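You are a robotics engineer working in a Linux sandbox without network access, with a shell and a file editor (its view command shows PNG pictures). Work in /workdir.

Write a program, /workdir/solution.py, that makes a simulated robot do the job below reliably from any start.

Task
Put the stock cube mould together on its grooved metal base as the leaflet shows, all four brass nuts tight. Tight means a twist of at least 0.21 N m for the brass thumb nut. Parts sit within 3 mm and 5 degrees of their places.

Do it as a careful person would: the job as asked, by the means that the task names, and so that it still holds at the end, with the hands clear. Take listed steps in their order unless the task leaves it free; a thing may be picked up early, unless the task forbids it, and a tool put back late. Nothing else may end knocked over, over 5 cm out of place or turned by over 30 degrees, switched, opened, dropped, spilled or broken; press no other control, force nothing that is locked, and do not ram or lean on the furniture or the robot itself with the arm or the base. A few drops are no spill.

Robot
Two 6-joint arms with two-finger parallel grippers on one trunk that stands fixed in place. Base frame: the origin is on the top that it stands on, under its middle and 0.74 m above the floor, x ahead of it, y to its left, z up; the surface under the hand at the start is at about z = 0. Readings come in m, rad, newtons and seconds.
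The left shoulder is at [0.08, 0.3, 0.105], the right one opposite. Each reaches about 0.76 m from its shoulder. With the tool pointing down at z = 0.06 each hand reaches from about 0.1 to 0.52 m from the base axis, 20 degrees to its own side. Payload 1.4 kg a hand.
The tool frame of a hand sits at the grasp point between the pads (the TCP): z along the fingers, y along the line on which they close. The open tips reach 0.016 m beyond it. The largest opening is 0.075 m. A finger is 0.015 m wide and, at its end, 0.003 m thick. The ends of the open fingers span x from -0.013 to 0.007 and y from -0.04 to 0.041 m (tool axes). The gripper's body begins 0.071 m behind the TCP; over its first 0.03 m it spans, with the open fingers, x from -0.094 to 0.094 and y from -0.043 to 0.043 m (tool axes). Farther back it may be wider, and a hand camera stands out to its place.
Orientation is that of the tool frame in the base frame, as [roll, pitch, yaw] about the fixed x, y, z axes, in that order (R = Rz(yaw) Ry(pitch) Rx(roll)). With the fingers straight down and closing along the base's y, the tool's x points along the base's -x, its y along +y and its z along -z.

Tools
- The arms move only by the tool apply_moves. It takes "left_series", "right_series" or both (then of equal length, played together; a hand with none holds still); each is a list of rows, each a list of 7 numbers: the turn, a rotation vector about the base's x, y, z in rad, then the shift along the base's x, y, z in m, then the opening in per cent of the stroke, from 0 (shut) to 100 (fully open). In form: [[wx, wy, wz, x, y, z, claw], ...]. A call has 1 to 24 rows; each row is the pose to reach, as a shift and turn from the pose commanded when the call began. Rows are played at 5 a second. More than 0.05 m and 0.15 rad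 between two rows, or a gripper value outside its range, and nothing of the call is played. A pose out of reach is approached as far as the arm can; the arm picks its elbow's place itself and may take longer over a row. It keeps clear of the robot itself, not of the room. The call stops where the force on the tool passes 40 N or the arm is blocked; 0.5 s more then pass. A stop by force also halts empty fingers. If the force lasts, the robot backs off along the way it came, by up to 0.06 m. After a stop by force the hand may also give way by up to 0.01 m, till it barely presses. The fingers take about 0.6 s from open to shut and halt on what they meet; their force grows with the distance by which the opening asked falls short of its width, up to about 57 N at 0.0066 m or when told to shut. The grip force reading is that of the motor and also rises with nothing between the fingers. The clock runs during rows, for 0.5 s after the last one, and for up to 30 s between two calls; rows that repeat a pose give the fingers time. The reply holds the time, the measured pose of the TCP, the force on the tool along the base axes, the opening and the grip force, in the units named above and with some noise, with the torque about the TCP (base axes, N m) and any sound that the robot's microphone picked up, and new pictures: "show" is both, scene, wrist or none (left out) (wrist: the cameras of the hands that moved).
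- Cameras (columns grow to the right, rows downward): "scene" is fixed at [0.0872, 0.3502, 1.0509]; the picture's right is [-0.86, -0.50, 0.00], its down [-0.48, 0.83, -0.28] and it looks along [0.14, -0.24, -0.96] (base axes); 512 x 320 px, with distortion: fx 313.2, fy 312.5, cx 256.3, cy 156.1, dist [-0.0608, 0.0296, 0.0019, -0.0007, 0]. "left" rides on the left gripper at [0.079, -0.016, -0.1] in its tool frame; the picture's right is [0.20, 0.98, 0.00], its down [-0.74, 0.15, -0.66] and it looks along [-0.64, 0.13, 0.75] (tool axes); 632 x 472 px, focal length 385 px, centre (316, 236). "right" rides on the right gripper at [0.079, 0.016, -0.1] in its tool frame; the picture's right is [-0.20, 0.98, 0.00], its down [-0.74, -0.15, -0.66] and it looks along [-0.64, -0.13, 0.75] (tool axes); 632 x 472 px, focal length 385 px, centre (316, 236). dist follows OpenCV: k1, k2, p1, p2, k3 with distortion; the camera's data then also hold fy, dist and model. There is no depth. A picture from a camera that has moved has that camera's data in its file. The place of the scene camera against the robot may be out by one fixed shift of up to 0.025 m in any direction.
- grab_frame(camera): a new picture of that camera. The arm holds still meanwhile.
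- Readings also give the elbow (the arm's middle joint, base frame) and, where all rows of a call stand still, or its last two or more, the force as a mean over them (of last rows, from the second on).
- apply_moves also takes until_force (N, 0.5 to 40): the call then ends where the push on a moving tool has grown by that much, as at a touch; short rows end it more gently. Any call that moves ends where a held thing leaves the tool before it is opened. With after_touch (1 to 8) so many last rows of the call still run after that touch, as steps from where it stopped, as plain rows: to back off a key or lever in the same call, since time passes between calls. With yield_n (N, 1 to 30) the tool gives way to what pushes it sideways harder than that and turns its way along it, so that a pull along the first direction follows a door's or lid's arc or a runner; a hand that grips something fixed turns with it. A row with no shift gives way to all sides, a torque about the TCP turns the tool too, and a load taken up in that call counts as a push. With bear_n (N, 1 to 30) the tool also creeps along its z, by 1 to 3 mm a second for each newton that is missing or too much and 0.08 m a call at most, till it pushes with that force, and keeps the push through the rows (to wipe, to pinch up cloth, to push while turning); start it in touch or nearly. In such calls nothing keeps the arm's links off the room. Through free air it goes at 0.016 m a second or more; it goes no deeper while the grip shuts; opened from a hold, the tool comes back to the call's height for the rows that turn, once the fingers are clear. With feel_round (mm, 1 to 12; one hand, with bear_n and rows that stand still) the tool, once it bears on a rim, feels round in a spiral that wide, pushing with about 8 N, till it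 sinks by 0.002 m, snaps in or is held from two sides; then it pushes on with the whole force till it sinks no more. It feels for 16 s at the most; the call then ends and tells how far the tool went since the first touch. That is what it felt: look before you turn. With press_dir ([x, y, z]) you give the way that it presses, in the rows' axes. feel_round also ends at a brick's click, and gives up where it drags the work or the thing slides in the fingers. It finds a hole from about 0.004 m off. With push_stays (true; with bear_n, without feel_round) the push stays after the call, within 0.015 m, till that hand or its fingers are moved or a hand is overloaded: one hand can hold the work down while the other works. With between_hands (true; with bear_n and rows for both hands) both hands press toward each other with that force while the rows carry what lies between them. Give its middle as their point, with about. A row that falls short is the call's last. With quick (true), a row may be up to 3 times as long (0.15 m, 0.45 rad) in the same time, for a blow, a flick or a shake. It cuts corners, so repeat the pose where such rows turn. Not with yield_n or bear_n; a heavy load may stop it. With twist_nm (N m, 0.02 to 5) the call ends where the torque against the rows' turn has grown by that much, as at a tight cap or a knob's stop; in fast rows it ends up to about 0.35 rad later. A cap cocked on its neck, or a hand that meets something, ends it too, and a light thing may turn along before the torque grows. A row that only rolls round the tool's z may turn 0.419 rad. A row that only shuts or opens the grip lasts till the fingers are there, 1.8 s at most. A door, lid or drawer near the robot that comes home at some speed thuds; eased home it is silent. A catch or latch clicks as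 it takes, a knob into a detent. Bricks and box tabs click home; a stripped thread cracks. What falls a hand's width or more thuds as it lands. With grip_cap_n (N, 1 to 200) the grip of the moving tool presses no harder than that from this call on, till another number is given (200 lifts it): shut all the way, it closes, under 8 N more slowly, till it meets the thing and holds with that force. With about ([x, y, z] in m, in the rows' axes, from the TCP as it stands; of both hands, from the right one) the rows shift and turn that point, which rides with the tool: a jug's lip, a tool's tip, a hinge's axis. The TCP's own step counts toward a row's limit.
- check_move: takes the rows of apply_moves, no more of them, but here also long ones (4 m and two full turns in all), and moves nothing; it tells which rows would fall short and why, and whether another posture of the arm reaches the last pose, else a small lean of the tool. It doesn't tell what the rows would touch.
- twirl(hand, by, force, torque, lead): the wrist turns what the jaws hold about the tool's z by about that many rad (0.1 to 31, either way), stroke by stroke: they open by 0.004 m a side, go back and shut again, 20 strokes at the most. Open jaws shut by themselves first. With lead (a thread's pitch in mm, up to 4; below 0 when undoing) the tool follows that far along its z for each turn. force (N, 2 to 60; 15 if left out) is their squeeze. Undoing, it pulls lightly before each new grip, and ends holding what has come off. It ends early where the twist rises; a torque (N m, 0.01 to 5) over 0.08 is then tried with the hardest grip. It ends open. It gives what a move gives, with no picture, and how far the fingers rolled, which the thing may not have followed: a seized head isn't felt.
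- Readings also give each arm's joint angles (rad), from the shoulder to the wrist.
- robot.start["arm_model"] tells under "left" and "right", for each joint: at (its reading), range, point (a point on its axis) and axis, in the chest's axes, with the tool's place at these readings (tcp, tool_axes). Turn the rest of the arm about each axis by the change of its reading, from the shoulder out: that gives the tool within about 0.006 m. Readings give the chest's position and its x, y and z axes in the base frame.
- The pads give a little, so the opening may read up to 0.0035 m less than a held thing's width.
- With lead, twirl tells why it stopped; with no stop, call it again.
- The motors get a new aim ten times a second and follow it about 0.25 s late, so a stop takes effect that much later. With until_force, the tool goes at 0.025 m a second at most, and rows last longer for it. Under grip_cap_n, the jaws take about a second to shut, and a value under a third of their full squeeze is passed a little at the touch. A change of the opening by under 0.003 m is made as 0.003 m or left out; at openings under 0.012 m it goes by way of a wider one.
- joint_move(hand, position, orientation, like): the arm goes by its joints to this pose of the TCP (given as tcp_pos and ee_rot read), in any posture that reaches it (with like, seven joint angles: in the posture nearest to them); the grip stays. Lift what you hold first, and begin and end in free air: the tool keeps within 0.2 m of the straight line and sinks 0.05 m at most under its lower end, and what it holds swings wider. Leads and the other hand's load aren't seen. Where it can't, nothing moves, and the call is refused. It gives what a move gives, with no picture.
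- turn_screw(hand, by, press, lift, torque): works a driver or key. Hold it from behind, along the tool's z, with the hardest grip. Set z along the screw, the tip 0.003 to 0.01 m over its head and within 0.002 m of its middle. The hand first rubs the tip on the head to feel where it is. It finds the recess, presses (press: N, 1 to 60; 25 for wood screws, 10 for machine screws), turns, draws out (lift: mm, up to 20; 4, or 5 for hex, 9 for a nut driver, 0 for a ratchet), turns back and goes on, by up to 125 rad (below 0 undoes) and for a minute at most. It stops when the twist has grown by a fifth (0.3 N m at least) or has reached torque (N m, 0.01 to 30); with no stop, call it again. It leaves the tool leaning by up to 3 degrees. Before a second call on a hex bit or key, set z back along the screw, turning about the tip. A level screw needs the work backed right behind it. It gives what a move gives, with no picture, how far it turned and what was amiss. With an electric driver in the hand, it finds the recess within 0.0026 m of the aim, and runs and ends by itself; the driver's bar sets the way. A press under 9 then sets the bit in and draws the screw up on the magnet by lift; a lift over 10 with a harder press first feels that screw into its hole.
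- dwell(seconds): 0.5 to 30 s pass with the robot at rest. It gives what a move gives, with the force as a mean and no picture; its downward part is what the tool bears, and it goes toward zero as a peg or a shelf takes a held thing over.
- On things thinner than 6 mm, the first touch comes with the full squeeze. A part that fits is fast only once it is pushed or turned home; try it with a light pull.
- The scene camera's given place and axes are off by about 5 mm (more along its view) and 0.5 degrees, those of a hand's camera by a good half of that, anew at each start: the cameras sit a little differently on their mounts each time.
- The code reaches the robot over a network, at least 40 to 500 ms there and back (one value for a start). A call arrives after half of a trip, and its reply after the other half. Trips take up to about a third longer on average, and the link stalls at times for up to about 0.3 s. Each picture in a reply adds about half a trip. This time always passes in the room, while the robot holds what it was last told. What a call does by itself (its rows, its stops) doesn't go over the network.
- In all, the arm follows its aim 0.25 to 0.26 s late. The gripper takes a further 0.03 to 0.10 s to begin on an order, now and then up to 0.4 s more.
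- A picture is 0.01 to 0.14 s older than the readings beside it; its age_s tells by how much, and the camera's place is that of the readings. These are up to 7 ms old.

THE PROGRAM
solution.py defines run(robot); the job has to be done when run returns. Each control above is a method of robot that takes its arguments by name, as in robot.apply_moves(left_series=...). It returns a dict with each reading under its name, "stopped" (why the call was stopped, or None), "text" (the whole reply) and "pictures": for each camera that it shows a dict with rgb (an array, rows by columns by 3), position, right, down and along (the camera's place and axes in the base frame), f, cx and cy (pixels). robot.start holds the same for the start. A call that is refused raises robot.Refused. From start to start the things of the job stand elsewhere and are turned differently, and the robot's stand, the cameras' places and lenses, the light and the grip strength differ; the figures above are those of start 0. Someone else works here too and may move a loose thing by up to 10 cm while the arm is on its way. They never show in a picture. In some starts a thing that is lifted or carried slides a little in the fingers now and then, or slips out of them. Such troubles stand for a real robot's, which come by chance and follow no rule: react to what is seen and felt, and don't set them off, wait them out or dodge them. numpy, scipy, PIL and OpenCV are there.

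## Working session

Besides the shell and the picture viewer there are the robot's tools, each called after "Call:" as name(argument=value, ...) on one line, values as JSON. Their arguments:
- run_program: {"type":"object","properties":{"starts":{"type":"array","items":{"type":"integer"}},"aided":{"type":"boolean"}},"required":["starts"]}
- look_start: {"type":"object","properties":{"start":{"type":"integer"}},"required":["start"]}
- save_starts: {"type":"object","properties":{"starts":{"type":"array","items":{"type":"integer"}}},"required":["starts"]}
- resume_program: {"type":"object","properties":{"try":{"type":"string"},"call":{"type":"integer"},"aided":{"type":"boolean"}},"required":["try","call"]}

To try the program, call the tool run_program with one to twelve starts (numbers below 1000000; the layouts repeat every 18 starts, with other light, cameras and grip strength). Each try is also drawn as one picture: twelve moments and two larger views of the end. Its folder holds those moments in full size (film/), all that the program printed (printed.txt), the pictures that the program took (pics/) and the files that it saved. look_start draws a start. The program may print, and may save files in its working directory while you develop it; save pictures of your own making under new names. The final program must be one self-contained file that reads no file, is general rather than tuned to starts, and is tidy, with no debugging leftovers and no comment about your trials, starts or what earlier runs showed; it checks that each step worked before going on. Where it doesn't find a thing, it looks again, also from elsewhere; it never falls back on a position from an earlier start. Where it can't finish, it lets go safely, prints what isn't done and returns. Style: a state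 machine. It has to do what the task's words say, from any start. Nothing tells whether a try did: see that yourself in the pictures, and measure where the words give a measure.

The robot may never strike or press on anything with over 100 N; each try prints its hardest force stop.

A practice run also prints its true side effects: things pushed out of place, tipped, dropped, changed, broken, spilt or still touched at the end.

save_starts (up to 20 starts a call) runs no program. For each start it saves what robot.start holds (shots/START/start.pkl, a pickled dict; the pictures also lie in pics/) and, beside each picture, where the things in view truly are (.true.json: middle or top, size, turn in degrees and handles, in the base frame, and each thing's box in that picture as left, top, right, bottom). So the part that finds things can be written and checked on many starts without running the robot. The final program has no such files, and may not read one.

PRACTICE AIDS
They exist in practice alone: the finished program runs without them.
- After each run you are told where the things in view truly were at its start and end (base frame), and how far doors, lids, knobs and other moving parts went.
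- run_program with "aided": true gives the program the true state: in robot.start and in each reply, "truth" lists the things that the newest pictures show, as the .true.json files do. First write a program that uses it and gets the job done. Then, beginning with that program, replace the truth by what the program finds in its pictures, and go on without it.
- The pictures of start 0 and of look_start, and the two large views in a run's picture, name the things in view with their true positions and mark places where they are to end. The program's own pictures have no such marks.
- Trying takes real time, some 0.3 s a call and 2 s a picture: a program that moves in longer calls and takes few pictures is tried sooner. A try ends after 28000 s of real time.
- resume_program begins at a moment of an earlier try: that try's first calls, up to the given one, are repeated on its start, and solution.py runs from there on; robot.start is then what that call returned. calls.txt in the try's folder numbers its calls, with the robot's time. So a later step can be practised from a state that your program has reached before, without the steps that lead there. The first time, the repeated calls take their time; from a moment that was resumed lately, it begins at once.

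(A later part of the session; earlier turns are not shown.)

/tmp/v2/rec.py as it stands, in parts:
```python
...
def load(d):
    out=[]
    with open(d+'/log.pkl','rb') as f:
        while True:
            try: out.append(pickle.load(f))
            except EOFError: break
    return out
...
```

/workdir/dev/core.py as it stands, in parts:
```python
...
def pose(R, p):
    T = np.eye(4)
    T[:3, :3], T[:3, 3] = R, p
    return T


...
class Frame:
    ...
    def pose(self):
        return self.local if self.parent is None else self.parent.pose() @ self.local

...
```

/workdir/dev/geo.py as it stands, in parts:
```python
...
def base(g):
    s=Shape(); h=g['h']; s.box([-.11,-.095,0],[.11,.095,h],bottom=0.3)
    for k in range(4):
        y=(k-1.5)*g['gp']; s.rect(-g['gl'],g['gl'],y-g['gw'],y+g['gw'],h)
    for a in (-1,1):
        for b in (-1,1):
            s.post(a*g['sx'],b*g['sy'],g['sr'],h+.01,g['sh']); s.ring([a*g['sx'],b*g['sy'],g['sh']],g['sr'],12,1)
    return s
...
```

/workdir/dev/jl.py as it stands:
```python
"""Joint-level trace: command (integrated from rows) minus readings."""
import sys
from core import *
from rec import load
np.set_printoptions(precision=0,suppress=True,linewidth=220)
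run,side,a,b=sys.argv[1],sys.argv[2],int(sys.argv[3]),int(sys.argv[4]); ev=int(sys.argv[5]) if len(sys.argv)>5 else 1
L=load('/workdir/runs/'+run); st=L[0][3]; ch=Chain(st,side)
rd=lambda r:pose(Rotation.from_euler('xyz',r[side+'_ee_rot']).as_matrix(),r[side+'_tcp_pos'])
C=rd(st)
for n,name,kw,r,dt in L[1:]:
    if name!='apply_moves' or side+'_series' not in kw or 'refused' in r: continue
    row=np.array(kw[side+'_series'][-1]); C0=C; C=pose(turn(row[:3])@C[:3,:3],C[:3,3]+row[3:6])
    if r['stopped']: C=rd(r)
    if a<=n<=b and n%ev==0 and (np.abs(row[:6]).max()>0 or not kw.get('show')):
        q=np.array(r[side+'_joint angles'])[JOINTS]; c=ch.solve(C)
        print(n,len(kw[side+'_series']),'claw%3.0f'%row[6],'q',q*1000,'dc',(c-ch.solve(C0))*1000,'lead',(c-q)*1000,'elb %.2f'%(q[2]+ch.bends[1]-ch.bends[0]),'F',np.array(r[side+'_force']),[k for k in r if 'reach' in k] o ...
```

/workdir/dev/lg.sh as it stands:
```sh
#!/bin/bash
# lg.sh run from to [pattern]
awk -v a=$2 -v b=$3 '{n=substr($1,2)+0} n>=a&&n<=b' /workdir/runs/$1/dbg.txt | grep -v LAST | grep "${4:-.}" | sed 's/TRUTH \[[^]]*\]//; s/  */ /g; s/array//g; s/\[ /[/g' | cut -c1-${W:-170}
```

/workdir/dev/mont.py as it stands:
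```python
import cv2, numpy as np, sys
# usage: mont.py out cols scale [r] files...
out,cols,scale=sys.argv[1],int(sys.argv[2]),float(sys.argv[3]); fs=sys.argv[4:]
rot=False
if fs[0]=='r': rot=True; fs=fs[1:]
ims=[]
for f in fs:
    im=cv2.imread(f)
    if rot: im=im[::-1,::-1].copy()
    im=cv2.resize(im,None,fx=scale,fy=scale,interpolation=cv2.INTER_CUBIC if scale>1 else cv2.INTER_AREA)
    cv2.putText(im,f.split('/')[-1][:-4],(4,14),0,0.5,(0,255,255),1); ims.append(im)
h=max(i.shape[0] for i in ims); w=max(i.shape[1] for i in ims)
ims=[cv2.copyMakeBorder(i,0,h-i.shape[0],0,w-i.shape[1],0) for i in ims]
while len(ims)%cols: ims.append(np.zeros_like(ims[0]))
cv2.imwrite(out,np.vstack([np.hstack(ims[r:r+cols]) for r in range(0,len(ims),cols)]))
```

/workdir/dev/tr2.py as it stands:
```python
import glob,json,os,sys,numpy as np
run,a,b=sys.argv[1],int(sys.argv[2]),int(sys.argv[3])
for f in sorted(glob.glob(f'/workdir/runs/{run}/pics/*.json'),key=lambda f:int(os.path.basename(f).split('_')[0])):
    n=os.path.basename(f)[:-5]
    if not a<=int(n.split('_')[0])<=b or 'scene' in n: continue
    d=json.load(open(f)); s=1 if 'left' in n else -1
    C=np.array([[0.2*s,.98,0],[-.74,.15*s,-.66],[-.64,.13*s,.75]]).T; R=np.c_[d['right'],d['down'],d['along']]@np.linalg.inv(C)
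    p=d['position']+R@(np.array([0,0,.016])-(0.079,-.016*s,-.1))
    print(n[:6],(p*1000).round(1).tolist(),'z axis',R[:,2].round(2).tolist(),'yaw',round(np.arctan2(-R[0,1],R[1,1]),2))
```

```bash
cd /workdir/dev; cat > bw.py <<'E'
import sys,pickle,glob
from core import *
np.set_printoptions(precision=1,suppress=True,linewidth=220)
for run in sys.argv[1:]:
    P=[]
    for f in sorted(glob.glob(f'/workdir/runs/{run}/ck/*.pkl'))[-14:]:
        try: j=pickle.load(open(f,'rb'))
        except Exception as e: print(e); break
        if j.state=='screw': P.append([n.pose()[:2,3] for n in j.bench.things['nut']])
    if P: print(run,np.linalg.norm(np.diff(P,axis=0),axis=2).max(1)*1000)
E
OMP_NUM_THREADS=1 python3 bw.py 037_start436 037_start447 037_start432 031_start306 031_start309 031_start314 031_start315 031_start316 031_start319; cd ..; python3 dev/tr2.py 036_start436 0 5000 | awk 'NR>=1' | wc -l
```

```text
037_start436 [0.1 0.2 0.1 0.1 0.1 0.1 0.1 0.  0.1 0.1 0.1]
037_start447 [0.2 0.2 0.1 0.1 0.1 0.1 0.1 0.1 0.1 0.1 0.1]
037_start432 [0.1 0.1 0.1 0.3 0.1 0.1 0.1 0.2 0.1 0.1 0.2]
031_start306 [0.1 0.1 0.1 0.2 0.1 0.1 0.1 0.2 0.1 0.1 0.1]
031_start309 [0.2 0.1 0.1 0.2 0.1 0.1 0.  0.1 0.1 0.1 0. ]
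031_start314 [0.1 0.3 0.2 0.3 0.1 0.2 0.1 0.1 0.1 0.  0.1]
031_start315 [0.1 0.1 0.1 0.3 0.2 0.1 0.1 0.2 0.2 0.1 0.1]
031_start316 [0.2 0.2 0.2 0.2 0.1 0.1 0.1 0.1 0.1 0.1 0.1]
031_start319 [0.1 0.1 0.2 0.2 0.1 0.1 0.1 0.2 0.1 0.1 0.1]
347
```

```bash
cd /workdir; python3 dev/tr2.py 036_start436 0 5000 | awk -F'[][,]' '$2>440' | tail -62 | cut -c1-90; sed -n '/    def observe/,/^    def [a-z_]*(self.*):$/p' src/30_belief.py | head -60
```

```text
737_ri [457.5, -140.1, 78.1] z axis [-0.04, 0.07, -1.0] yaw 2.38
743_ri [456.7, -138.5, 76.4] z axis [-0.04, 0.07, -1.0] yaw 2.38
749_ri [457.2, -138.6, 77.1] z axis [-0.04, 0.07, -1.0] yaw 2.37
756_ri [457.9, -139.3, 75.8] z axis [-0.04, 0.07, -1.0] yaw 2.38
762_ri [457.1, -138.4, 74.7] z axis [-0.04, 0.07, -1.0] yaw 2.37
768_ri [456.3, -140.1, 75.0] z axis [-0.04, 0.06, -1.0] yaw 2.38
846_ri [467.4, -30.7, 104.6] z axis [0.33, 0.19, -0.92] yaw 0.58
849_ri [469.5, -13.9, 83.4] z axis [0.03, 0.42, -0.91] yaw 1.68
851_ri [469.8, -18.3, 81.8] z axis [-0.01, 0.4, -0.92] yaw 1.68
857_ri [466.6, -17.3, 79.5] z axis [-0.03, 0.4, -0.92] yaw 1.69
859_ri [469.6, -18.3, 82.3] z axis [-0.02, 0.4, -0.92] yaw 1.69
867_ri [475.3, -17.4, 82.4] z axis [0.0, 0.4, -0.92] yaw 1.69
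868_ri [475.3, -17.4, 82.4] z axis [0.0, 0.4, -0.92] yaw 1.69
871_ri [478.8, -4.1, 80.3] z axis [0.01, 0.42, -0.91] yaw 1.71
877_ri [482.9, -9.5, 81.0] z axis [0.02, 0.42, -0.91] yaw 1.69
881_ri [484.3, -2.8, 77.6] z axis [0.02, 0.43, -0.9] yaw 1.72
888_ri [484.7, -2.3, 86.8] z axis [0.03, 0.44, -0.9] yaw 1.69
890_ri [490.1, -7.2, 82.6] z axis [0.05, 0.41, -0.91] yaw 1.69
896_ri [485.4, -6.2, 79.2] z axis [0.02, 0.42, -0.91] yaw 1.68
898_ri [489.0, -4.7, 81.7] z axis [0.03, 0.43, -0.91] yaw 1.71
906_ri [486.5, -9.8, 80.4] z axis [0.02, 0.42, -0.91] yaw 1.69
911_ri [488.2, -5.3, 80.8] z axis [0.03, 0.44, -0.9] yaw 1.72
918_ri [487.6, -6.7, 81.0] z axis [0.03, 0.42, -0.91] yaw 1.69
919_ri [487.6, -6.7, 81.0] z axis [0.03, 0.42, -0.91] yaw 1.69
923_ri [496.4, 3.6, 78.5] z axis [0.06, 0.45, -0.89] yaw 1.7
929_ri [496.7, 7.3, 75.2] z axis [0.05, 0.46, -0.89] yaw 1.68
933_ri [495.8, 6.0, 79.1] z axis [0.05, 0.45, -0.89] yaw 1.69
939_ri [494.0, 3.7, 82.8] z axis [0.06, 0.44, -0.9] yaw 1.69
943_ri [495.4, 4.2, 77.6] z axis [0.05, 0.44, -0.9] yaw 1.69
949_ri [497.1, 11.8, 75.4] z axis [0.05, 0.47, -0.88] yaw 1.69
953_ri [497.4, 2.7, 82.8] z axis [0.06, 0.45, -0.89] yaw 1.68
963_ri [501.9, 4.6, 85.1] z axis [0.08, 0.47, -0.88] yaw 1.68
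967_ri [492.2, 5.3, 77.9] z axis [0.05, 0.45, -0.89] yaw 1.71
973_ri [493.8, 5.7, 75.7] z axis [0.05, 0.45, -0.89] yaw 1.69
975_ri [495.4, 2.7, 77.6] z axis [0.06, 0.45, -0.89] yaw 1.69
981_ri [496.3, 5.5, 74.3] z axis [0.05, 0.44, -0.9] yaw 1.68
985_ri [493.5, 3.7, 74.4] z axis [0.04, 0.44, -0.9] yaw 1.69
994_ri [496.0, 27.3, 68.2] z axis [0.03, 0.49, -0.87] yaw 1.71
1000_r [497.8, -0.7, 101.7] z axis [0.41, 0.24, -0.88] yaw 0.59
1003_r [498.5, 2.1, 82.6] z axis [0.12, 0.51, -0.86] yaw 1.48
1005_r [493.2, 2.2, 76.2] z axis [0.07, 0.5, -0.87] yaw 1.49
1011_r [495.0, 2.4, 75.7] z axis [0.06, 0.49, -0.87] yaw 1.49
1086_r [483.2, -104.8, 92.0] z axis [0.21, 0.09, -0.97] yaw 0.45
1089_r [490.3, -113.2, 73.4] z axis [0.01, 0.22, -0.98] yaw 1.89
1093_r [492.6, -113.6, 75.8] z axis [0.0, 0.21, -0.98] yaw 1.89
1106_r [492.9, -88.2, 66.3] z axis [-0.02, 0.28, -0.96] yaw 1.91
1110_r [516.2, -123.6, 80.3] z axis [0.07, 0.18, -0.98] yaw 1.89
1117_r [480.1, -116.1, 92.2] z axis [0.17, 0.06, -0.99] yaw 0.36
1120_r [491.8, -107.2, 71.4] z axis [0.03, 0.23, -0.97] yaw 1.8
1124_r [500.6, -110.0, 72.4] z axis [0.01, 0.22, -0.98] yaw 1.84
1137_r [499.0, -107.3, 70.3] z axis [0.02, 0.22, -0.98] yaw 1.8
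1138_r [499.0, -107.3, 70.3] z axis [0.02, 0.22, -0.98] yaw 1.8
1142_r [513.0, -98.6, 74.1] z axis [0.05, 0.23, -0.97] yaw 1.81
1155_r [504.9, -95.9, 64.7] z axis [0.02, 0.24, -0.97] yaw 1.7
1156_r [504.9, -95.9, 64.7] z axis [0.02, 0.24, -0.97] yaw 1.7
1157_r [504.9, -95.9, 64.7] z axis [0.02, 0.24, -0.97] yaw 1.7
1231_r [505.5, -97.7, 97.0] z axis [0.36, 0.13, -0.93] yaw 0.43
1234_r [512.4, -84.9, 78.9] z axis [0.07, 0.41, -0.91] yaw 1.62
1236_r [505.9, -88.2, 72.8] z axis [0.02, 0.39, -0.92] yaw 1.62
1298_r [505.5, -100.6, 92.6] z axis [0.35, 0.12, -0.93] yaw 0.42
1301_r [510.6, -84.8, 75.4] z axis [0.05, 0.41, -0.91] yaw 1.62
1303_r [505.9, -87.6, 72.9] z axis [0.01, 0.4, -0.92] yaw 1.62
    def observe(self, picture, camera, parts, need, doubts=(), may_hide=None):
        """Learns from a picture if each group of parts in need agrees with it; gives their matches, or None.

        While they agree poorly, each of the doubts (frames with added deviations) is tried in turn.
        """
        before, best = self.save(), None
        for count, doubt in enumerate(({}, *doubts)):
            self.restore(before)
            for frame, deviation in doubt.items():
                frame.loosen(deviation)
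            matches = self.learn(picture, camera, parts)
            groups = [Match.of([matches[part] for part in group]) for group in need]
            merit = np.mean([match.share() for match in [Match.of(matches.values()), *groups]])
            if best is None or merit > best[0] + 0.025:
                best = (merit, groups, self.save())
            if all(match.good(0.68 if count else 0.8, 0) or match.points < 8 for match in best[1]):
                break
        agreed = all(match.good() or may_hide in group and match.points < 45 for group, match in zip(need, best[1]))
        self.restore(best[2] if agreed else before)
        return best[1] if agreed else None


class Fit:
    """The fit of some parts to one picture.

    Its unknowns are a vector with a standard normal prior, which basis turns into a twist of each
    part relative to the camera, and gain into a change of the filter's states.
    """

    def __init__(self, belief, picture, camera, parts, mean):
```

```bash
cd /workdir; sed -n 1,110p src/30_belief.py; grep -n "def lying" -A4 src/00_head.py
```

```text
# ----------------------------------------------------------------------------------------------
# What the robot believes: a tree of frames whose errors share one Kalman filter
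# ----------------------------------------------------------------------------------------------

STATES = 256


def spread(shift, angle):
    """Standard deviations of a pose, from those of its shifts (m) and turns (rad)."""
    return np.r_[np.broadcast_to(shift, 3), np.broadcast_to(angle, 3)]


def lying(shift, yaw):
    return spread((shift, shift, 0.0001), (0.0005, 0.0005, yaw))


class Frame:
    """A camera or a part, placed relative to its parent (None is the base frame)."""

    def __init__(self, belief, kind=None):
        self.belief, self.kind, self.shape = belief, kind, SHAPES.get(kind)
        self.states = belief.enrol(self, 6)
        self.parent = self.local = self.pivot = self.seat = None

    def put(self, parent, local, deviation, pivot=flat()):
        """Places the frame. Its deviations, now and later, count from the pivot, which is a pose in the frame."""
        self.parent, self.local, self.pivot = parent, local, pivot
        self.belief.reset(self.states, np.zeros(6))
        self.loosen(deviation)

    def loosen(self, deviation):
        twists = adjoint(self.pivot) * deviation
        self.belief.covariance[self.states, self.states] += twists @ twists.T

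    def tie(self, camera):
        """Lets a place on the table that was worked out from a camera's picture share that camera's errors."""
        twists = adjoint(inverse(self.local)) @ camera.sensitivity()
        ray = apply(inverse(self.local), camera.pose()[:3, 3])
        mixing = np.eye(STATES)
        mixing[self.states] += np.r_[twists[:3] - np.outer(ray / ray[2], twists[2]), np.outer(EZ, twists[5])]
        self.belief.covariance = mixing @ self.belief.covariance @ mixing.T

    def nudge(self, change):
        if self.local is not None:
            self.local = self.local @ step(change)

    def save(self):
        return self.local

    def restore(self, local):
        self.local = local

    def pose(self):
        return self.local if self.parent is None else self.parent.pose() @ self.local

    def sensitivity(self):
        """The twist (base frame) that each of the filter's states gives this frame."""
        twists = np.zeros((6, STATES)) if self.parent is None else self.parent.sensitivity()
        twists[:, self.states] = adjoint(self.pose())
        return twists

    def root(self):
        """The rack or base that a part is in, or else the part itself."""
        return self.parent if isinstance(self.parent, Frame) else self

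    def on_table(self):
        """Whether a part is known to rest on the table, right way up."""
        return self.parent is None and self.local is not None and tilt_of(self.local) < 0.1 and self.local[2, 3] < 0.004


class Match:
    """How well a part's model agreed with a picture."""

    def __init__(self, points=0.0, edges=0.0):
        self.points, self.edges = points, edges

    @staticmethod
    def of(matches):
        points = sum(match.points for match in matches)
        return Match(points, sum(match.points * match.edges for match in matches) / max(points, 1e-6))

    def share(self):
        return self.edges * self.points / (self.points + 8)

    def evidence(self):
        return self.points * (self.edges - 0.45)

    def good(self, share=0.5, points=12):
        return self.points >= points and self.edges >= share


class Belief:
    def __init__(self):
        self.covariance = np.zeros((STATES, STATES))
        self.members, self.parts, self.used = [], [], 0
        self.random = np.random.default_rng(0)

    def enrol(self, member, count):
        self.used += count
        states = slice(self.used - count, self.used)
        self.members.append((member, states))
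        return states

    def part(self, kind):
        self.parts.append(Frame(self, kind))
        return self.parts[-1]

    def known(self, *kinds):
```

```bash
cd /workdir/dev; cat > bs.py <<'E'
import sys,re,numpy as np,collections
S=collections.defaultdict(list)
for run in sys.argv[1:]:
    tilt=None; back=False
    for l in open(f'/workdir/runs/{run}/dbg.txt'):
        if 'STROKES' in l: tilt=float(l.split('tilt')[1].split()[0]); back=True
        elif tilt is not None and 'open 0.042' in l: back=True
        elif tilt is not None and 'open 0 ' in l: back=False
        elif tilt is not None and ' step ' in l:
            v=np.array(re.findall(r'-?\d+\.?\d*(?:e[-+]\d+)?',l.split('step')[1]),float)
            S[tilt,back].append((np.linalg.norm(v[:2]),abs(v[2]),np.linalg.norm(v[6:8])))
for k in sorted(S,key=lambda k:k[::-1]):
    a=np.array(S[k]); print(k,len(a),'side',np.percentile(a[:,0],[50,90,100]).round(1),'z',np.percentile(a[:,1],[50,90,100]).round(1),'F',np.percentile(a[:,2],[50,90,100]).round(1))
E
python3 bs.py $(cd ../runs; ls -d 02[7-9]_* 03[0-7]_* | while read r; do [ -f $r/dbg.txt ] && grep -q STROKES $r/dbg.txt && echo $r; done)
```

```text
(0.0, False) 997 side [0.8 1.5 2.9] z [0.5 1.3 3.6] F [2.3 4.  7.1]
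(0.1, False) 370 side [0.9 1.9 4.8] z [0.5 1.3 2.4] F [3.5 5.7 9.7]
(0.2, False) 244 side [1.1 3.6 7. ] z [0.6 1.5 7. ] F [3.7 6.3 9.6]
(0.3, False) 65 side [1.  1.5 4. ] z [0.6 1.4 1.7] F [4.1 6.4 8.3]
(0.4, False) 195 side [ 0.9  2.8 12.4] z [0.9 2.3 4.7] F [4.2 6.2 9.8]
(0.5, False) 117 side [ 6.4 12.5 14.6] z [1.5 4.  7.4] F [ 4.7  8.5 11. ]
(0.6, False) 13 side [4.8 6.2 7. ] z [1.3 1.6 2.1] F [3.4 6.1 9.7]
(0.0, True) 699 side [0.9 1.9 4.4] z [ 0.5  1.4 10. ] F [2.2 3.4 5.5]
(0.1, True) 255 side [ 1.1  2.3 18.8] z [0.6 2.1 7. ] F [3.1 5.  7.8]
(0.2, True) 150 side [1.1 2.2 4.7] z [0.6 2.2 7.4] F [3.1 4.8 8. ]
(0.3, True) 59 side [0.7 1.6 2.1] z [0.5 1.8 4.1] F [3.6 6.  8.4]
(0.4, True) 126 side [1.  2.  5.8] z [0.7 2.  8.4] F [4.  5.3 8.4]
(0.5, True) 81 side [3.4 4.8 7.6] z [0.9 2.7 5.2] F [4.9 7.2 9.1]
(0.6, True) 6 side [1.4 2.1 2.4] z [3.8 6.  6.2] F [2.6 6.1 8.1]
```

```bash
cd /workdir; W=120 dev/lg.sh 028_start232 763 800 | grep -v "STATE\|obs \|POOR" | head -40; cd dev; OMP_NUM_THREADS=1 python3 jl.py 028_start232 right 763 800 | sed 's/\.//g; s/  */ /g; s/\[ /[/g'
```

```text
[763] nut [-60.1 79.9 66.8] inbase [60.9 -80.9 75. ] yaw 127.0 tilt 0 [0.067, 0.083]
[763] STROKES right tilt 0.5 span 2.0 0.4s
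[765] travel right [1.2 1.6 -3.4 2.6 3.8 -4.1]
[766] nut [60.1 -80. 73.6] 
[767] go [-0.6 -0.1 4.5 4.4 0.3 3.6] F [-2.2 -1.3 0.9]
[768] step [1.1 -1.6 1. 0.7 -2.5 -4.6] F [-4.1 -1.6 -1.1] T [-20. -40. 0.] 
[769] nut [60. -79.9 73.3] 
[770] open 0 -> 0.0269 23.7 F [-4.5 -1.1 -0.2] T [0. 20. 0.]
[771] step [-1.7 0.5 0.6 -5. 0.5 -6.2] F [-2.6 -2.4 -0.4] T [-70. 110. 60.] 
[773] open 0.042 -> 0.0421 0.2 F [-2.5 -2.8 -2.1] T [10. -30. 60.]
[774] step [-0.1 0.9 -0.9 1.6 -3.6 3. ] F [-3.9 -1.4 -1.1] T [-20. -20. -30.] 
[775] nut [60. -80. 73.] 
[776] open 0 -> 0.0274 24.6 F [-2.6 -0.2 -0.6] T [-70. -30. -20.]
[777] step [1.7 -0.5 0.6 -2.7 -6.7 -8.3] F [-5. -4.8 0. ] T [170. -120. 50.] 
[779] open 0.042 -> 0.0423 0.0 F [-1. -0.7 -0.8] T [10. -10. 10.]
[780] step [-0.4 0.2 -0.9 -4. 5.1 -0.1] F [-5.4 -2.1 -2.3] T [10. -30. 0.] 
[781] nut [60. -80. 72.7] 
[782] settle 1 [-0. 0.6 -1.2 -4.1 3.5 2.8]
[783] nut [60. -80. 72.6] 
[784] open 0 -> 0.0274 22.7 F [-4. -2. 0.4] T [80. -140. 10.]
[785] step [0.2 -0.4 1.3 -5.3 -7.5 -12.1] F [-2.4 -1.1 -1.1] T [20. 70. 20.] 
[787] open 0.042 -> 0.0423 0.0 F [-3.9 -3.4 -1.4] T [0. 10. 10.]
[788] step [0.5 -0.7 0.6 0.8 0.2 -2.6] F [-5.9 -2.6 -1.8] T [50. -20. -30.] 
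[789] nut [60. -79.9 72.3] 
[790] open 0 -> 0.0269 21.8 F [-2.4 0.4 -0.6] T [-40. 20. -60.]
[791] step [-0.4 0.3 1.1 -4.3 -2. -8.4] F [-3. -3.2 0. ] T [-10. 50. 50.] 
[793] open 0.042 -> 0.0419 0.1 F [-2.7 -3.1 -1.1] T [20. 0. 10.]
[794] step [-0.6 -0.4 0.2 1.8 -4.5 3. ] F [-4.1 -1.5 -1.1] T [30. -30. -10.] 
[795] nut [60. -80. 71.9] 
[796] open 0 -> 0.0267 23.2 F [-0.7 -1.2 -0.1] T [-20. -10. 0.]
[797] step [0.4 -0. -0.3 -6.5 -6.3 -17.1] F [0.2 1.3 0.8] T [-90. 40. 30.] 
[799] open 0.042 -> 0.0416 0.1 F [-1.5 -1.9 -1.1] T [20. -30. 40.]
[800] step [0.3 -0.6 -0.3 -0.2 3.1 -2.2] F [-6.8 -4. -2.8] T [50. -60. -40.] 
764 24 claw 56 q [614 538 1150 1038 1592 -367] dc [-104 476 -750 -149 19 1596] lead [-5 11 -9 -10 6 9] elb 091 F [-1 -2 -2] 
765 6 claw 56 q [593 606 1082 958 1592 -80] dc [-18 47 -47 -87 0 288] lead [-3 -10 12 -18 6 10] elb 084 F [3 2 3] 
767 2 claw 56 q [600 614 1197 840 1597 -73] dc [12 36 105 -105 0 2] lead [3 18 2 -5 2 6] elb 096 F [-2 -1 1] 
768 5 claw 56 q [513 846 763 1295 1148 -1108] dc [-95 229 -454 474 -459 -1046] lead [-6 15 -18 14 -8 -5] elb 052 F [-4 -2 -1] 
770 3 claw 0 q [513 855 745 1304 1148 -1108] dc [0 0 0 0 0 0] lead [-6 6 -0 5 -8 -5] elb 050 F [-4 -1 -0] 
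771 8 claw 0 q [679 836 778 1276 2021 942] dc [175 -7 7 -6 889 2067] lead [3 19 -26 27 8 12] elb 054 F [-3 -2 -0] 
772 1 claw 0 q [679 836 778 1276 2021 941] dc [-3 -4 9 -12 -4 -6] lead [0 15 -17 15 4 7] elb 054 F [-4 -3 -1] 
773 2 claw 56 q [677 836 778 1276 2019 942] dc [0 0 0 0 0 0] lead [2 15 -17 15 6 6] elb 054 F [-2 -3 -2] 
774 8 claw 56 q [508 846 756 1302 1150 -1105] dc [-175 6 -11 14 -884 -2060] lead [-4 11 -6 4 -9 -7] elb 052 F [-4 -1 -1] 
776 3 claw 0 q [508 848 757 1304 1148 -1110] dc [0 0 0 0 0 0] lead [-4 9 -7 2 -7 -2] elb 052 F [-3 -0 -1] 
777 8 claw 0 q [684 838 775 1288 2019 946] dc [181 -8 17 -16 888 2065] lead [1 11 -8 2 10 7] elb 053 F [-5 -5 0] 
778 1 claw 0 q [682 836 777 1286 2018 944] dc [-0 -4 7 -1 -6 -4] lead [3 9 -3 3 5 6] elb 054 F [2 1 1] 
779 2 claw 56 q [682 836 777 1286 2018 944] dc [0 0 0 0 0 0] lead [3 9 -3 3 5 6] elb 054 F [-1 -1 -1] 
780 8 claw 56 q [508 834 780 1281 1148 -1108] dc [-179 7 -11 5 -882 -2063] lead [-3 19 -16 12 -7 -6] elb 054 F [-5 -2 -2] 
782 1 claw 56 q [508 834 782 1281 1148 -1107] dc [-0 4 0 -0 -0 -0] lead [-3 23 -18 12 -7 -7] elb 054 F [-2 -1 -0] 
784 3 claw 0 q [508 845 768 1292 1147 -1112] dc [0 0 0 0 0 0] lead [-3 12 -4 1 -6 -2] elb 053 F [-4 -2 0] 
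785 8 claw 0 q [681 838 778 1279 2014 939] dc [180 -2 -2 1 889 2067] lead [4 17 -17 16 16 14] elb 054 F [-2 -1 -1] 
786 1 claw 0 q [681 840 777 1281 2016 939] dc [-2 -0 3 -3 -10 -9] lead [3 15 -13 11 4 5] elb 054 F [-3 -4 0] 
787 2 claw 56 q [681 841 773 1283 2016 939] dc [0 0 0 0 0 0] lead [3 14 -9 9 4 5] elb 053 F [-4 -3 -1] 
788 8 claw 56 q [511 841 775 1286 1150 -1108] dc [-177 5 -10 10 -878 -2057] lead [-4 19 -21 15 -8 -5] elb 053 F [-6 -3 -2] 
790 3 claw 0 q [511 843 773 1286 1150 -1107] dc [0 0 0 0 0 0] lead [-4 17 -19 15 -8 -6] elb 053 F [-2 0 -1] 
791 8 claw 0 q [681 833 791 1271 2019 942] dc [177 -5 6 -5 888 2068] lead [3 22 -31 25 11 13] elb 055 F [-3 -3 0] 
792 1 claw 0 q [679 834 785 1274 2019 941] dc [-2 -5 12 -11 -6 -8] lead [3 16 -13 11 5 7] elb 054 F [-3 -3 0] 
793 2 claw 56 q [681 836 782 1276 2019 941] dc [0 0 0 0 0 0] lead [1 14 -10 9 5 7] elb 054 F [-3 -3 -1] 
794 8 claw 56 q [510 852 754 1299 1150 -1103] dc [-177 9 -18 16 -883 -2059] lead [-5 8 0 2 -9 -9] elb 051 F [-4 -2 -1] 
796 3 claw 0 q [510 852 754 1302 1148 -1107] dc [0 0 0 0 0 0] lead [-5 8 0 -1 -7 -5] elb 051 F [-1 -1 -0] 
797 8 claw 0 q [681 831 787 1274 2014 934] dc [179 -16 28 -20 888 2063] lead [3 13 -5 7 15 17] elb 055 F [0 1 1] 
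798 1 claw 0 q [681 831 787 1274 2012 934] dc [-3 -7 9 -7 -12 -15] lead [0 6 4 1 6 2] elb 055 F [2 2 2] 
799 2 claw 56 q [681 833 787 1274 2012 934] dc [0 0 0 0 0 0] lead [0 4 4 1 6 2] elb 055 F [-2 -2 -1] 
800 8 claw 56 q [511 836 784 1279 1150 -1107] dc [-177 11 -14 12 -876 -2051] lead [-6 12 -7 8 -9 -8] elb 054 F [-7 -4 -3] 
```

```bash
cd /workdir/dev; for r in 027_start190 028_start226 031_start316 028_start232; do echo $r; python3 bs.py $r | grep "0\.[456]," ; done; cd ..; grep -n "STROKES\|SETBACK" runs/031_start316/dbg.txt | tail -16
```

```text
027_start190
(0.5, False) 36 side [ 8.6 12.6 13.5] z [1.6 4.2 4.8] F [ 4.6  9.1 11. ]
(0.5, True) 22 side [3.6 4.7 7.6] z [1.1 2.8 4. ] F [4.4 5.6 8.2]
028_start226
(0.5, False) 35 side [10.1 13.5 14.6] z [2.6 4.3 5.4] F [4.8 8.3 9. ]
(0.6, False) 11 side [5.4 6.2 7. ] z [1.3 1.6 2.1] F [3.4 6.2 9.7]
(0.5, True) 22 side [3.9 6.  6.7] z [0.8 2.5 2.9] F [5.1 7.1 7.8]
(0.6, True) 3 side [0.7 1.1 1.2] z [1.9 4.1 4.6] F [2.1 2.8 3. ]
031_start316
(0.4, False) 21 side [ 3.8  9.8 12.4] z [1.4 2.3 3.9] F [4.  6.5 9.8]
(0.5, False) 14 side [ 9.2 10.6 11. ] z [2.3 4.7 7.4] F [ 7.6  9.8 10.2]
(0.6, False) 2 side [1.5 1.9 2. ] z [1.2 1.3 1.3] F [2.7 4.2 4.6]
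(0.4, True) 5 side [4.  4.6 4.7] z [0.5 0.9 1.1] F [2.3 4.2 4.2]
(0.5, True) 15 side [4.2 4.8 5.3] z [2.1 3.4 5.2] F [4.9 8.3 9.1]
(0.6, True) 3 side [1.7 2.3 2.4] z [5.8 6.1 6.2] F [4.1 7.3 8.1]
028_start232
(0.5, False) 32 side [0.5 1.7 2.9] z [0.6 1.6 2.1] F [4.1 6.6 8.6]
(0.5, True) 22 side [0.9 1.3 1.9] z [0.8 1.2 2.5] F [4.6 7.1 7.9]
1217:[792] SETBACK the bar doesn't go home
1517:[1002] SETBACK the nut has been moved
1612:[1071] STROKES right tilt 0.2 span 2.6 0.5s
1720:[1171] STROKES right tilt 0.0 span 3.2 0.7s
1821:[1261] STROKES right tilt 0.5 span 2.2 0.4s
1974:[1441] SETBACK right arm: stopped in row 5 (right hand): the held thing left the tool; the commanded pose is now the measured one
1981:[1444] STROKES left tilt 0.6 span 1.6 0.4s
2016:[1474] STROKES left tilt 0.1 span 3.2 0.9s
2128:[1559] STROKES right tilt 0.2 span 2.8 0.5s
2188:[1599] STROKES right tilt 0.0 span 3.2 0.8s
2233:[1628] STROKES right tilt 0.4 span 2.0 0.4s
2316:[1692] STROKES left tilt 0.1 span 3.2 1.0s
2344:[1709] STROKES right tilt 0.2 span 2.8 0.5s
2363:[1723] STROKES right tilt 0.0 span 3.2 0.8s
2383:[1737] STROKES right tilt 0.4 span 2.0 0.4s
2402:[1752] STROKES left tilt 0.1 span 3.2 1.0s
```

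```bash
cd /workdir; W=130 dev/lg.sh 031_start316 1261 1300 | grep -v "STATE\|POOR" | head -60; cd dev; OMP_NUM_THREADS=1 python3 jl.py 031_start316 right 1261 1300 | sed 's/\.//g; s/  */ /g; s/\[ /[/g'
```

```text
[1261] obs r OK b414:0.82 n84:0.79 | b413:0.83 n84:0.80 0.6s F [-0.7 1.5 0.2] op 41.5
[1261] nut [-60. 79.9 66.9] 
[1261] STROKES right tilt 0.5 span 2.2 0.4s
[1263] travel right [3.6 -0.7 6.7 -3.7 -15.9 -8. ]
[1264] obs r OK b217:0.85 n85:0.78 | b216:0.83 n85:0.78 0.6s F [2.6 2.4 0.6] op 41.5
[1264] nut [59.9 -80.1 73. ] 
[1265] go [-0.9 -0.3 -1.7 -0.2 6.5 2.8] F [-1.8 -0.6 0.8]
[1266] step [3.2 -3.5 2.6 -1.7 -5. -7. ] F [-2.1 -0.5 -0.2] T [-10. 0. 0.] 
[1267] obs r OK b301:0.55 n73:0.50 | b294:0.57 n71:0.48 | b299:0.55 n73:0.48 | b314:0.81 n72:0.81 1.1s F [-4.3 -1.2 -1.2] op 41.5
[1267] nut [60. -80. 72.9] 
[1270] settle 3 [1.6 -1.4 -6. -6.4 8.5 -11.3]
[1271] obs r OK b320:0.58 n85:0.49 | b335:0.82 n83:0.77 0.7s F [-0.2 0.5 1.5] op 41.5
[1271] nut [60. -79.9 72.9] 
[1272] settle 1 [2. 0.1 0.3 4.1 -12. -11.9]
[1273] open 0 -> 0.0275 21.0 F [2.6 -0.9 3.3] T [70. 40. 60.]
[1274] step [10.2 -4. 1.9 10.8 -57.7 -18.4] F [-6.9 -3. -0.5] T [300. -140. -10.] 
[1276] open 0.042 -> 0.0423 0.0 F [-3.5 -2. -1.3] T [10. 50. -40.]
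[1277] step [3.2 2.9 5.2 18.9 -11.2 1.7] F [-4.5 -1.1 -1.8] T [-40. 20. -40.] 
[1278] obs r OK b326:0.55 n85:0.45 | b315:0.58 n84:0.45 | b317:0.54 n84:0.50 | b338:0.85 n77:0.81 1.1s F [-4.2 -0.9 -0.4] op 42.3
[1278] nut [60. -80. 72.5] 
[1281] settle 3 [-0.4 0. -1. -7.3 1.8 -10.5]
[1282] obs r OK b323:0.53 n84:0.44 | b322:0.85 n71:0.78 0.7s F [2.2 1.8 0.9] op 42.3
[1282] nut [60. -80. 72.4] 
[1283] settle 1 [2.1 0. 1.6 -4.7 -6.8 -17.1]
[1284] open 0 -> 0.0267 25.7 F [3.5 1. 1.2] T [40. 100. 20.]
[1285] step [7.5 -3.2 -2.9 7.2 -38.5 -26.6] F [-6.4 -3.5 0. ] T [240. -220. 30.] 
[1287] open 0.042 -> 0.0418 0.1 F [-3.4 -2.8 -0.1] T [-60. 40. 0.]
[1288] step [2.9 -3.5 -1.6 -4.7 -1.5 -10.6] F [-7.9 -3.1 -1.9] T [30. -70. -10.] 
[1289] obs r OK b322:0.50 n85:0.39 | b328:0.54 n85:0.42 | b314:0.51 n84:0.36 | b314:0.81 n71:0.77 1.1s F [-4.7 -1. -1.5] op 41.8
[1289] nut [60. -80. 72.3] 
[1290] settle 1 [0.6 0.1 1.5 1. -10.3 -13.6]
[1291] obs r OK b332:0.77 n85:0.73 | b335:0.79 n85:0.76 0.6s F [4.5 1.1 1.3] op 41.8
[1291] nut [60. -80. 72.5] 
[1294] settle 3 [2. -2.6 2.9 -6.2 3.4 -16.6]
[1295] open 0 -> 0.0267 25.5 F [-4.4 -0.5 -0.5] T [-50. 40. -10.]
[1296] step [6.6 -2.6 5.1 -1.1 -35.9 -9.9] F [-7.2 -7. -0.7] T [330. -190. 20.] 
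[1298] open 0.042 -> 0.0418 0.1 F [0.2 1.1 -0.8] T [20. 10. -20.]
[1299] step [3.3 4.1 3.7 11.3 -15.5 1.5] F [-5. -1.5 -1.5] T [-10. -40. -30.] 
[1300] obs r OK b323:0.41 n85:0.51 | b326:0.59 n85:0.48 | b308:0.51 n76:0.48 | b338:0.86 n75:0.82 1.0s F [-4. -1.3 -1.3] op 41.8
[1300] nut [60. -80. 71.6] 
1262 24 claw 56 q [552 466 1281 1115 1560 -372] dc [-149 426 -665 -153 -7 1552] lead [-3 7 -12 -12 2 12] elb 104 F [-2 -1 -2] 
1263 8 claw 56 q [511 576 1175 1004 1562 54] dc [-41 83 -86 -113 -1 421] lead [-2 -20 8 -14 -1 7] elb 093 F [4 3 1] 
1265 2 claw 56 q [513 576 1246 916 1585 54] dc [-1 40 67 -80 33 -15] lead [-5 20 4 -6 8 -8] elb 101 F [-2 -1 1] 
1266 5 claw 56 q [428 834 799 1415 1110 -1087] dc [-90 265 -488 525 -482 -1144] lead [-10 27 -37 20 2 -11] elb 056 F [-2 -0 -0] 
1268 2 claw 56 q [433 812 826 1422 1112 -1094] dc [19 -64 52 0 -0 -0] lead [4 -15 -12 13 -0 -4] elb 059 F [3 0 0] 
1269 1 claw 56 q [440 806 801 1428 1112 -1094] dc [3 -0 -33 -0 -0 0] lead [0 -9 -20 7 -0 -4] elb 056 F [-2 -1 -2] 
1270 1 claw 56 q [428 812 801 1422 1112 -1093] dc [-23 44 1 -0 0 -0] lead [-10 29 -19 13 -0 -5] elb 056 F [2 1 2] 
1272 1 claw 56 q [435 819 805 1436 1114 -1094] dc [19 5 2 24 0 0] lead [1 27 -21 23 -2 -4] elb 056 F [2 1 1] 
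1273 3 claw 0 q [435 829 801 1443 1115 -1096] dc [0 0 0 0 0 0] lead [1 17 -17 16 -3 -2] elb 056 F [3 -1 3] 
1274 9 claw 0 q [616 885 696 1517 2014 1196] dc [172 58 -100 27 943 2295] lead [-8 19 -12 -30 41 0] elb 046 F [-7 -3 -0] 
1275 1 claw 0 q [614 888 688 1525 2012 1194] dc [-0 0 -0 35 -27 -1] lead [-6 16 -4 -3 16 2] elb 045 F [0 3 4] 
1276 2 claw 56 q [609 890 688 1527 2012 1196] dc [0 0 0 0 0 0] lead [-1 14 -4 -5 16 -0] elb 045 F [-4 -2 -1] 
1277 9 claw 56 q [422 834 805 1424 1127 -1087] dc [-195 -40 79 -74 -913 -2295] lead [-9 31 -42 24 -12 -13] elb 056 F [-4 -1 -2] 
1279 1 claw 56 q [440 827 770 1454 1114 -1094] dc [27 -52 -0 12 -13 0] lead [0 -15 -7 6 -12 -6] elb 053 F [6 1 2] 
1280 1 claw 56 q [426 829 764 1445 1107 -1098] dc [-21 0 18 -35 -0 -0] lead [-7 -17 17 -20 -5 -2] elb 052 F [5 2 2] 
1281 1 claw 56 q [421 827 796 1421 1107 -1100] dc [-3 0 27 -19 0 -0] lead [-4 -15 12 -15 -5 0] elb 056 F [8 2 2] 
1283 1 claw 56 q [433 805 838 1410 1105 -1101] dc [24 -30 39 0 0 -1] lead [8 -22 10 -4 -3 1] elb 060 F [7 1 1] 
1284 3 claw 0 q [436 792 855 1393 1110 -1103] dc [0 0 0 0 0 0] lead [5 -9 -7 13 -8 3] elb 061 F [4 1 1] 
1285 9 claw 0 q [614 864 719 1492 2021 1183] dc [174 111 -160 63 940 2296] lead [1 30 -31 -23 22 12] elb 048 F [-6 -4 0] 
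1286 1 claw 0 q [613 864 719 1494 2019 1182] dc [-0 -18 23 6 -20 -14] lead [2 12 -8 -19 4 -0] elb 048 F [-3 -1 -1] 
1287 2 claw 56 q [613 869 710 1497 2019 1183] dc [0 0 0 0 0 0] lead [2 7 1 -22 4 -1] elb 047 F [-3 -3 -0] 
1288 9 claw 56 q [428 834 784 1428 1108 -1091] dc [-196 -26 64 -50 -920 -2283] lead [-9 16 -9 -3 -5 -10] elb 054 F [-8 -3 -2] 
1290 1 claw 56 q [435 820 810 1426 1107 -1098] dc [22 -57 51 0 -0 -0] lead [6 -27 16 -1 -4 -3] elb 057 F [5 2 0] 
1292 1 claw 56 q [435 806 812 1426 1107 -1098] dc [-0 -11 8 0 -0 -0] lead [6 -25 22 -1 -4 -3] elb 057 F [4 1 1] 
1293 1 claw 56 q [440 813 820 1428 1108 -1098] dc [0 46 -4 -0 0 0] lead [1 14 10 -3 -5 -3] elb 058 F [-5 -2 -1] 
1294 1 claw 56 q [429 813 834 1395 1108 -1096] dc [-20 0 -0 -32 -0 -0] lead [-8 14 -4 -2 -5 -5] elb 059 F [4 2 2] 
1295 3 claw 0 q [429 815 846 1398 1101 -1096] dc [0 0 0 0 0 0] lead [-8 12 -16 -5 2 -5] elb 061 F [-4 -0 -0] 
1296 9 claw 0 q [611 853 770 1452 2019 1199] dc [187 41 -81 62 946 2300] lead [-3 15 -21 4 30 0] elb 053 F [-7 -7 -1] 
1297 1 claw 0 q [607 853 770 1452 2018 1197] dc [-0 -2 22 0 -23 0] lead [1 12 1 4 8 2] elb 053 F [3 3 2] 
1298 2 claw 56 q [609 853 770 1452 2018 1197] dc [0 0 0 0 0 0] lead [-1 12 1 4 8 2] elb 053 F [0 1 -1] 
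1299 9 claw 56 q [417 833 805 1428 1117 -1091] dc [-196 -14 11 -16 -917 -2298] lead [-5 18 -24 12 -9 -7] elb 056 F [-5 -2 -2] 
```

```bash
cd /workdir; ls runs/031_start316/im | awk -F_ '$1>=1264 && $1<=1282' | tr '\n' ' '; python3 dev/mont.py dev/a.png 3 0.8 $(ls runs/031_start316/im/{1264,1267,1271,1278,1282,1289}_right.png); cd dev; cat > he.py <<'E'
import sys,pickle,glob
from core import *
np.set_printoptions(precision=0,suppress=True,linewidth=220)
for run in sys.argv[1:]:
    for f in sorted(glob.glob(f'/workdir/runs/{run}/ck/*.pkl'))[-16:]:
        j=pickle.load(open(f,'rb'))
        if j.state=='screw':
            h=j.bench.hands[1]; print(run,f[-8:-4],(h.errors*1000)[:16],j.bench.base.local[:2,3]*1000)
E
OMP_NUM_THREADS=1 python3 he.py 031_start316 028_start226 028_start232 037_start436| sed 's/\.//g; s/  */ /g; s/\[ /[/g' | awk 'NR%3==1'
```

```text
1264_right.png 1267_right.png 1271_right.png 1278_right.png 1282_right.png 031_start316 1071 [9 3 17 -122 -5 -52 -8 -5 8 -1 4 18 -24 26 39 -29] [392 -92]
031_start316 1444 [10 4 29 -139 -6 -56 -8 -5 11 -1 4 14 -21 20 30 2] [392 -91]
031_start316 1599 [10 4 30 -140 -6 -56 -8 -5 11 -2 3 14 -22 21 33 2] [392 -91]
031_start316 1709 [10 4 32 -142 -6 -56 -8 -5 12 -1 3 13 -19 21 26 10] [392 -91]
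031_start316 1752 [10 4 33 -143 -7 -57 -8 -5 12 -1 3 13 -19 24 22 12] [392 -91]
028_start226 0956 [4 2 19 -131 -8 -50 -12 -5 7 -3 -5 17 18 -5 31 69] [391 -91]
028_start226 1071 [4 2 20 -132 -8 -50 -12 -5 7 -3 -5 16 18 -4 34 70] [391 -91]
028_start226 1153 [4 2 21 -133 -8 -50 -12 -5 7 -3 -5 16 18 -7 30 76] [391 -91]
028_start226 1225 [4 2 21 -134 -8 -50 -12 -5 8 -3 -5 16 17 -7 32 76] [391 -91]
028_start232 0608 [3 9 7 -17 -26 78 -0 -2 1 -1 -17 5 21 21 53 4] [393 -71]
028_start232 0873 [3 10 4 -14 -28 78 -0 -2 0 -1 -18 5 16 11 69 36] [393 -71]
028_start232 1006 [3 10 4 -14 -28 78 -0 -2 0 -1 -17 5 16 11 68 38] [393 -71]
028_start232 1071 [3 10 4 -14 -28 78 -0 -2 0 -1 -17 5 16 10 68 41] [393 -70]
037_start436 0779 [-1 13 -1 30 -24 -5 7 -4 -1 -2 -16 -6 20 17 48 62] [381 -77]
037_start436 1025 [-1 14 -2 30 -24 -5 7 -4 -2 -3 -17 -7 18 19 43 53] [381 -77]
037_start436 1131 [-1 14 -2 30 -24 -5 7 -4 -2 -3 -17 -7 18 18 44 51] [381 -77]
037_start436 1222 [-1 14 -2 31 -25 -5 7 -4 -2 -3 -17 -7 18 18 43 46] [381 -77]
```

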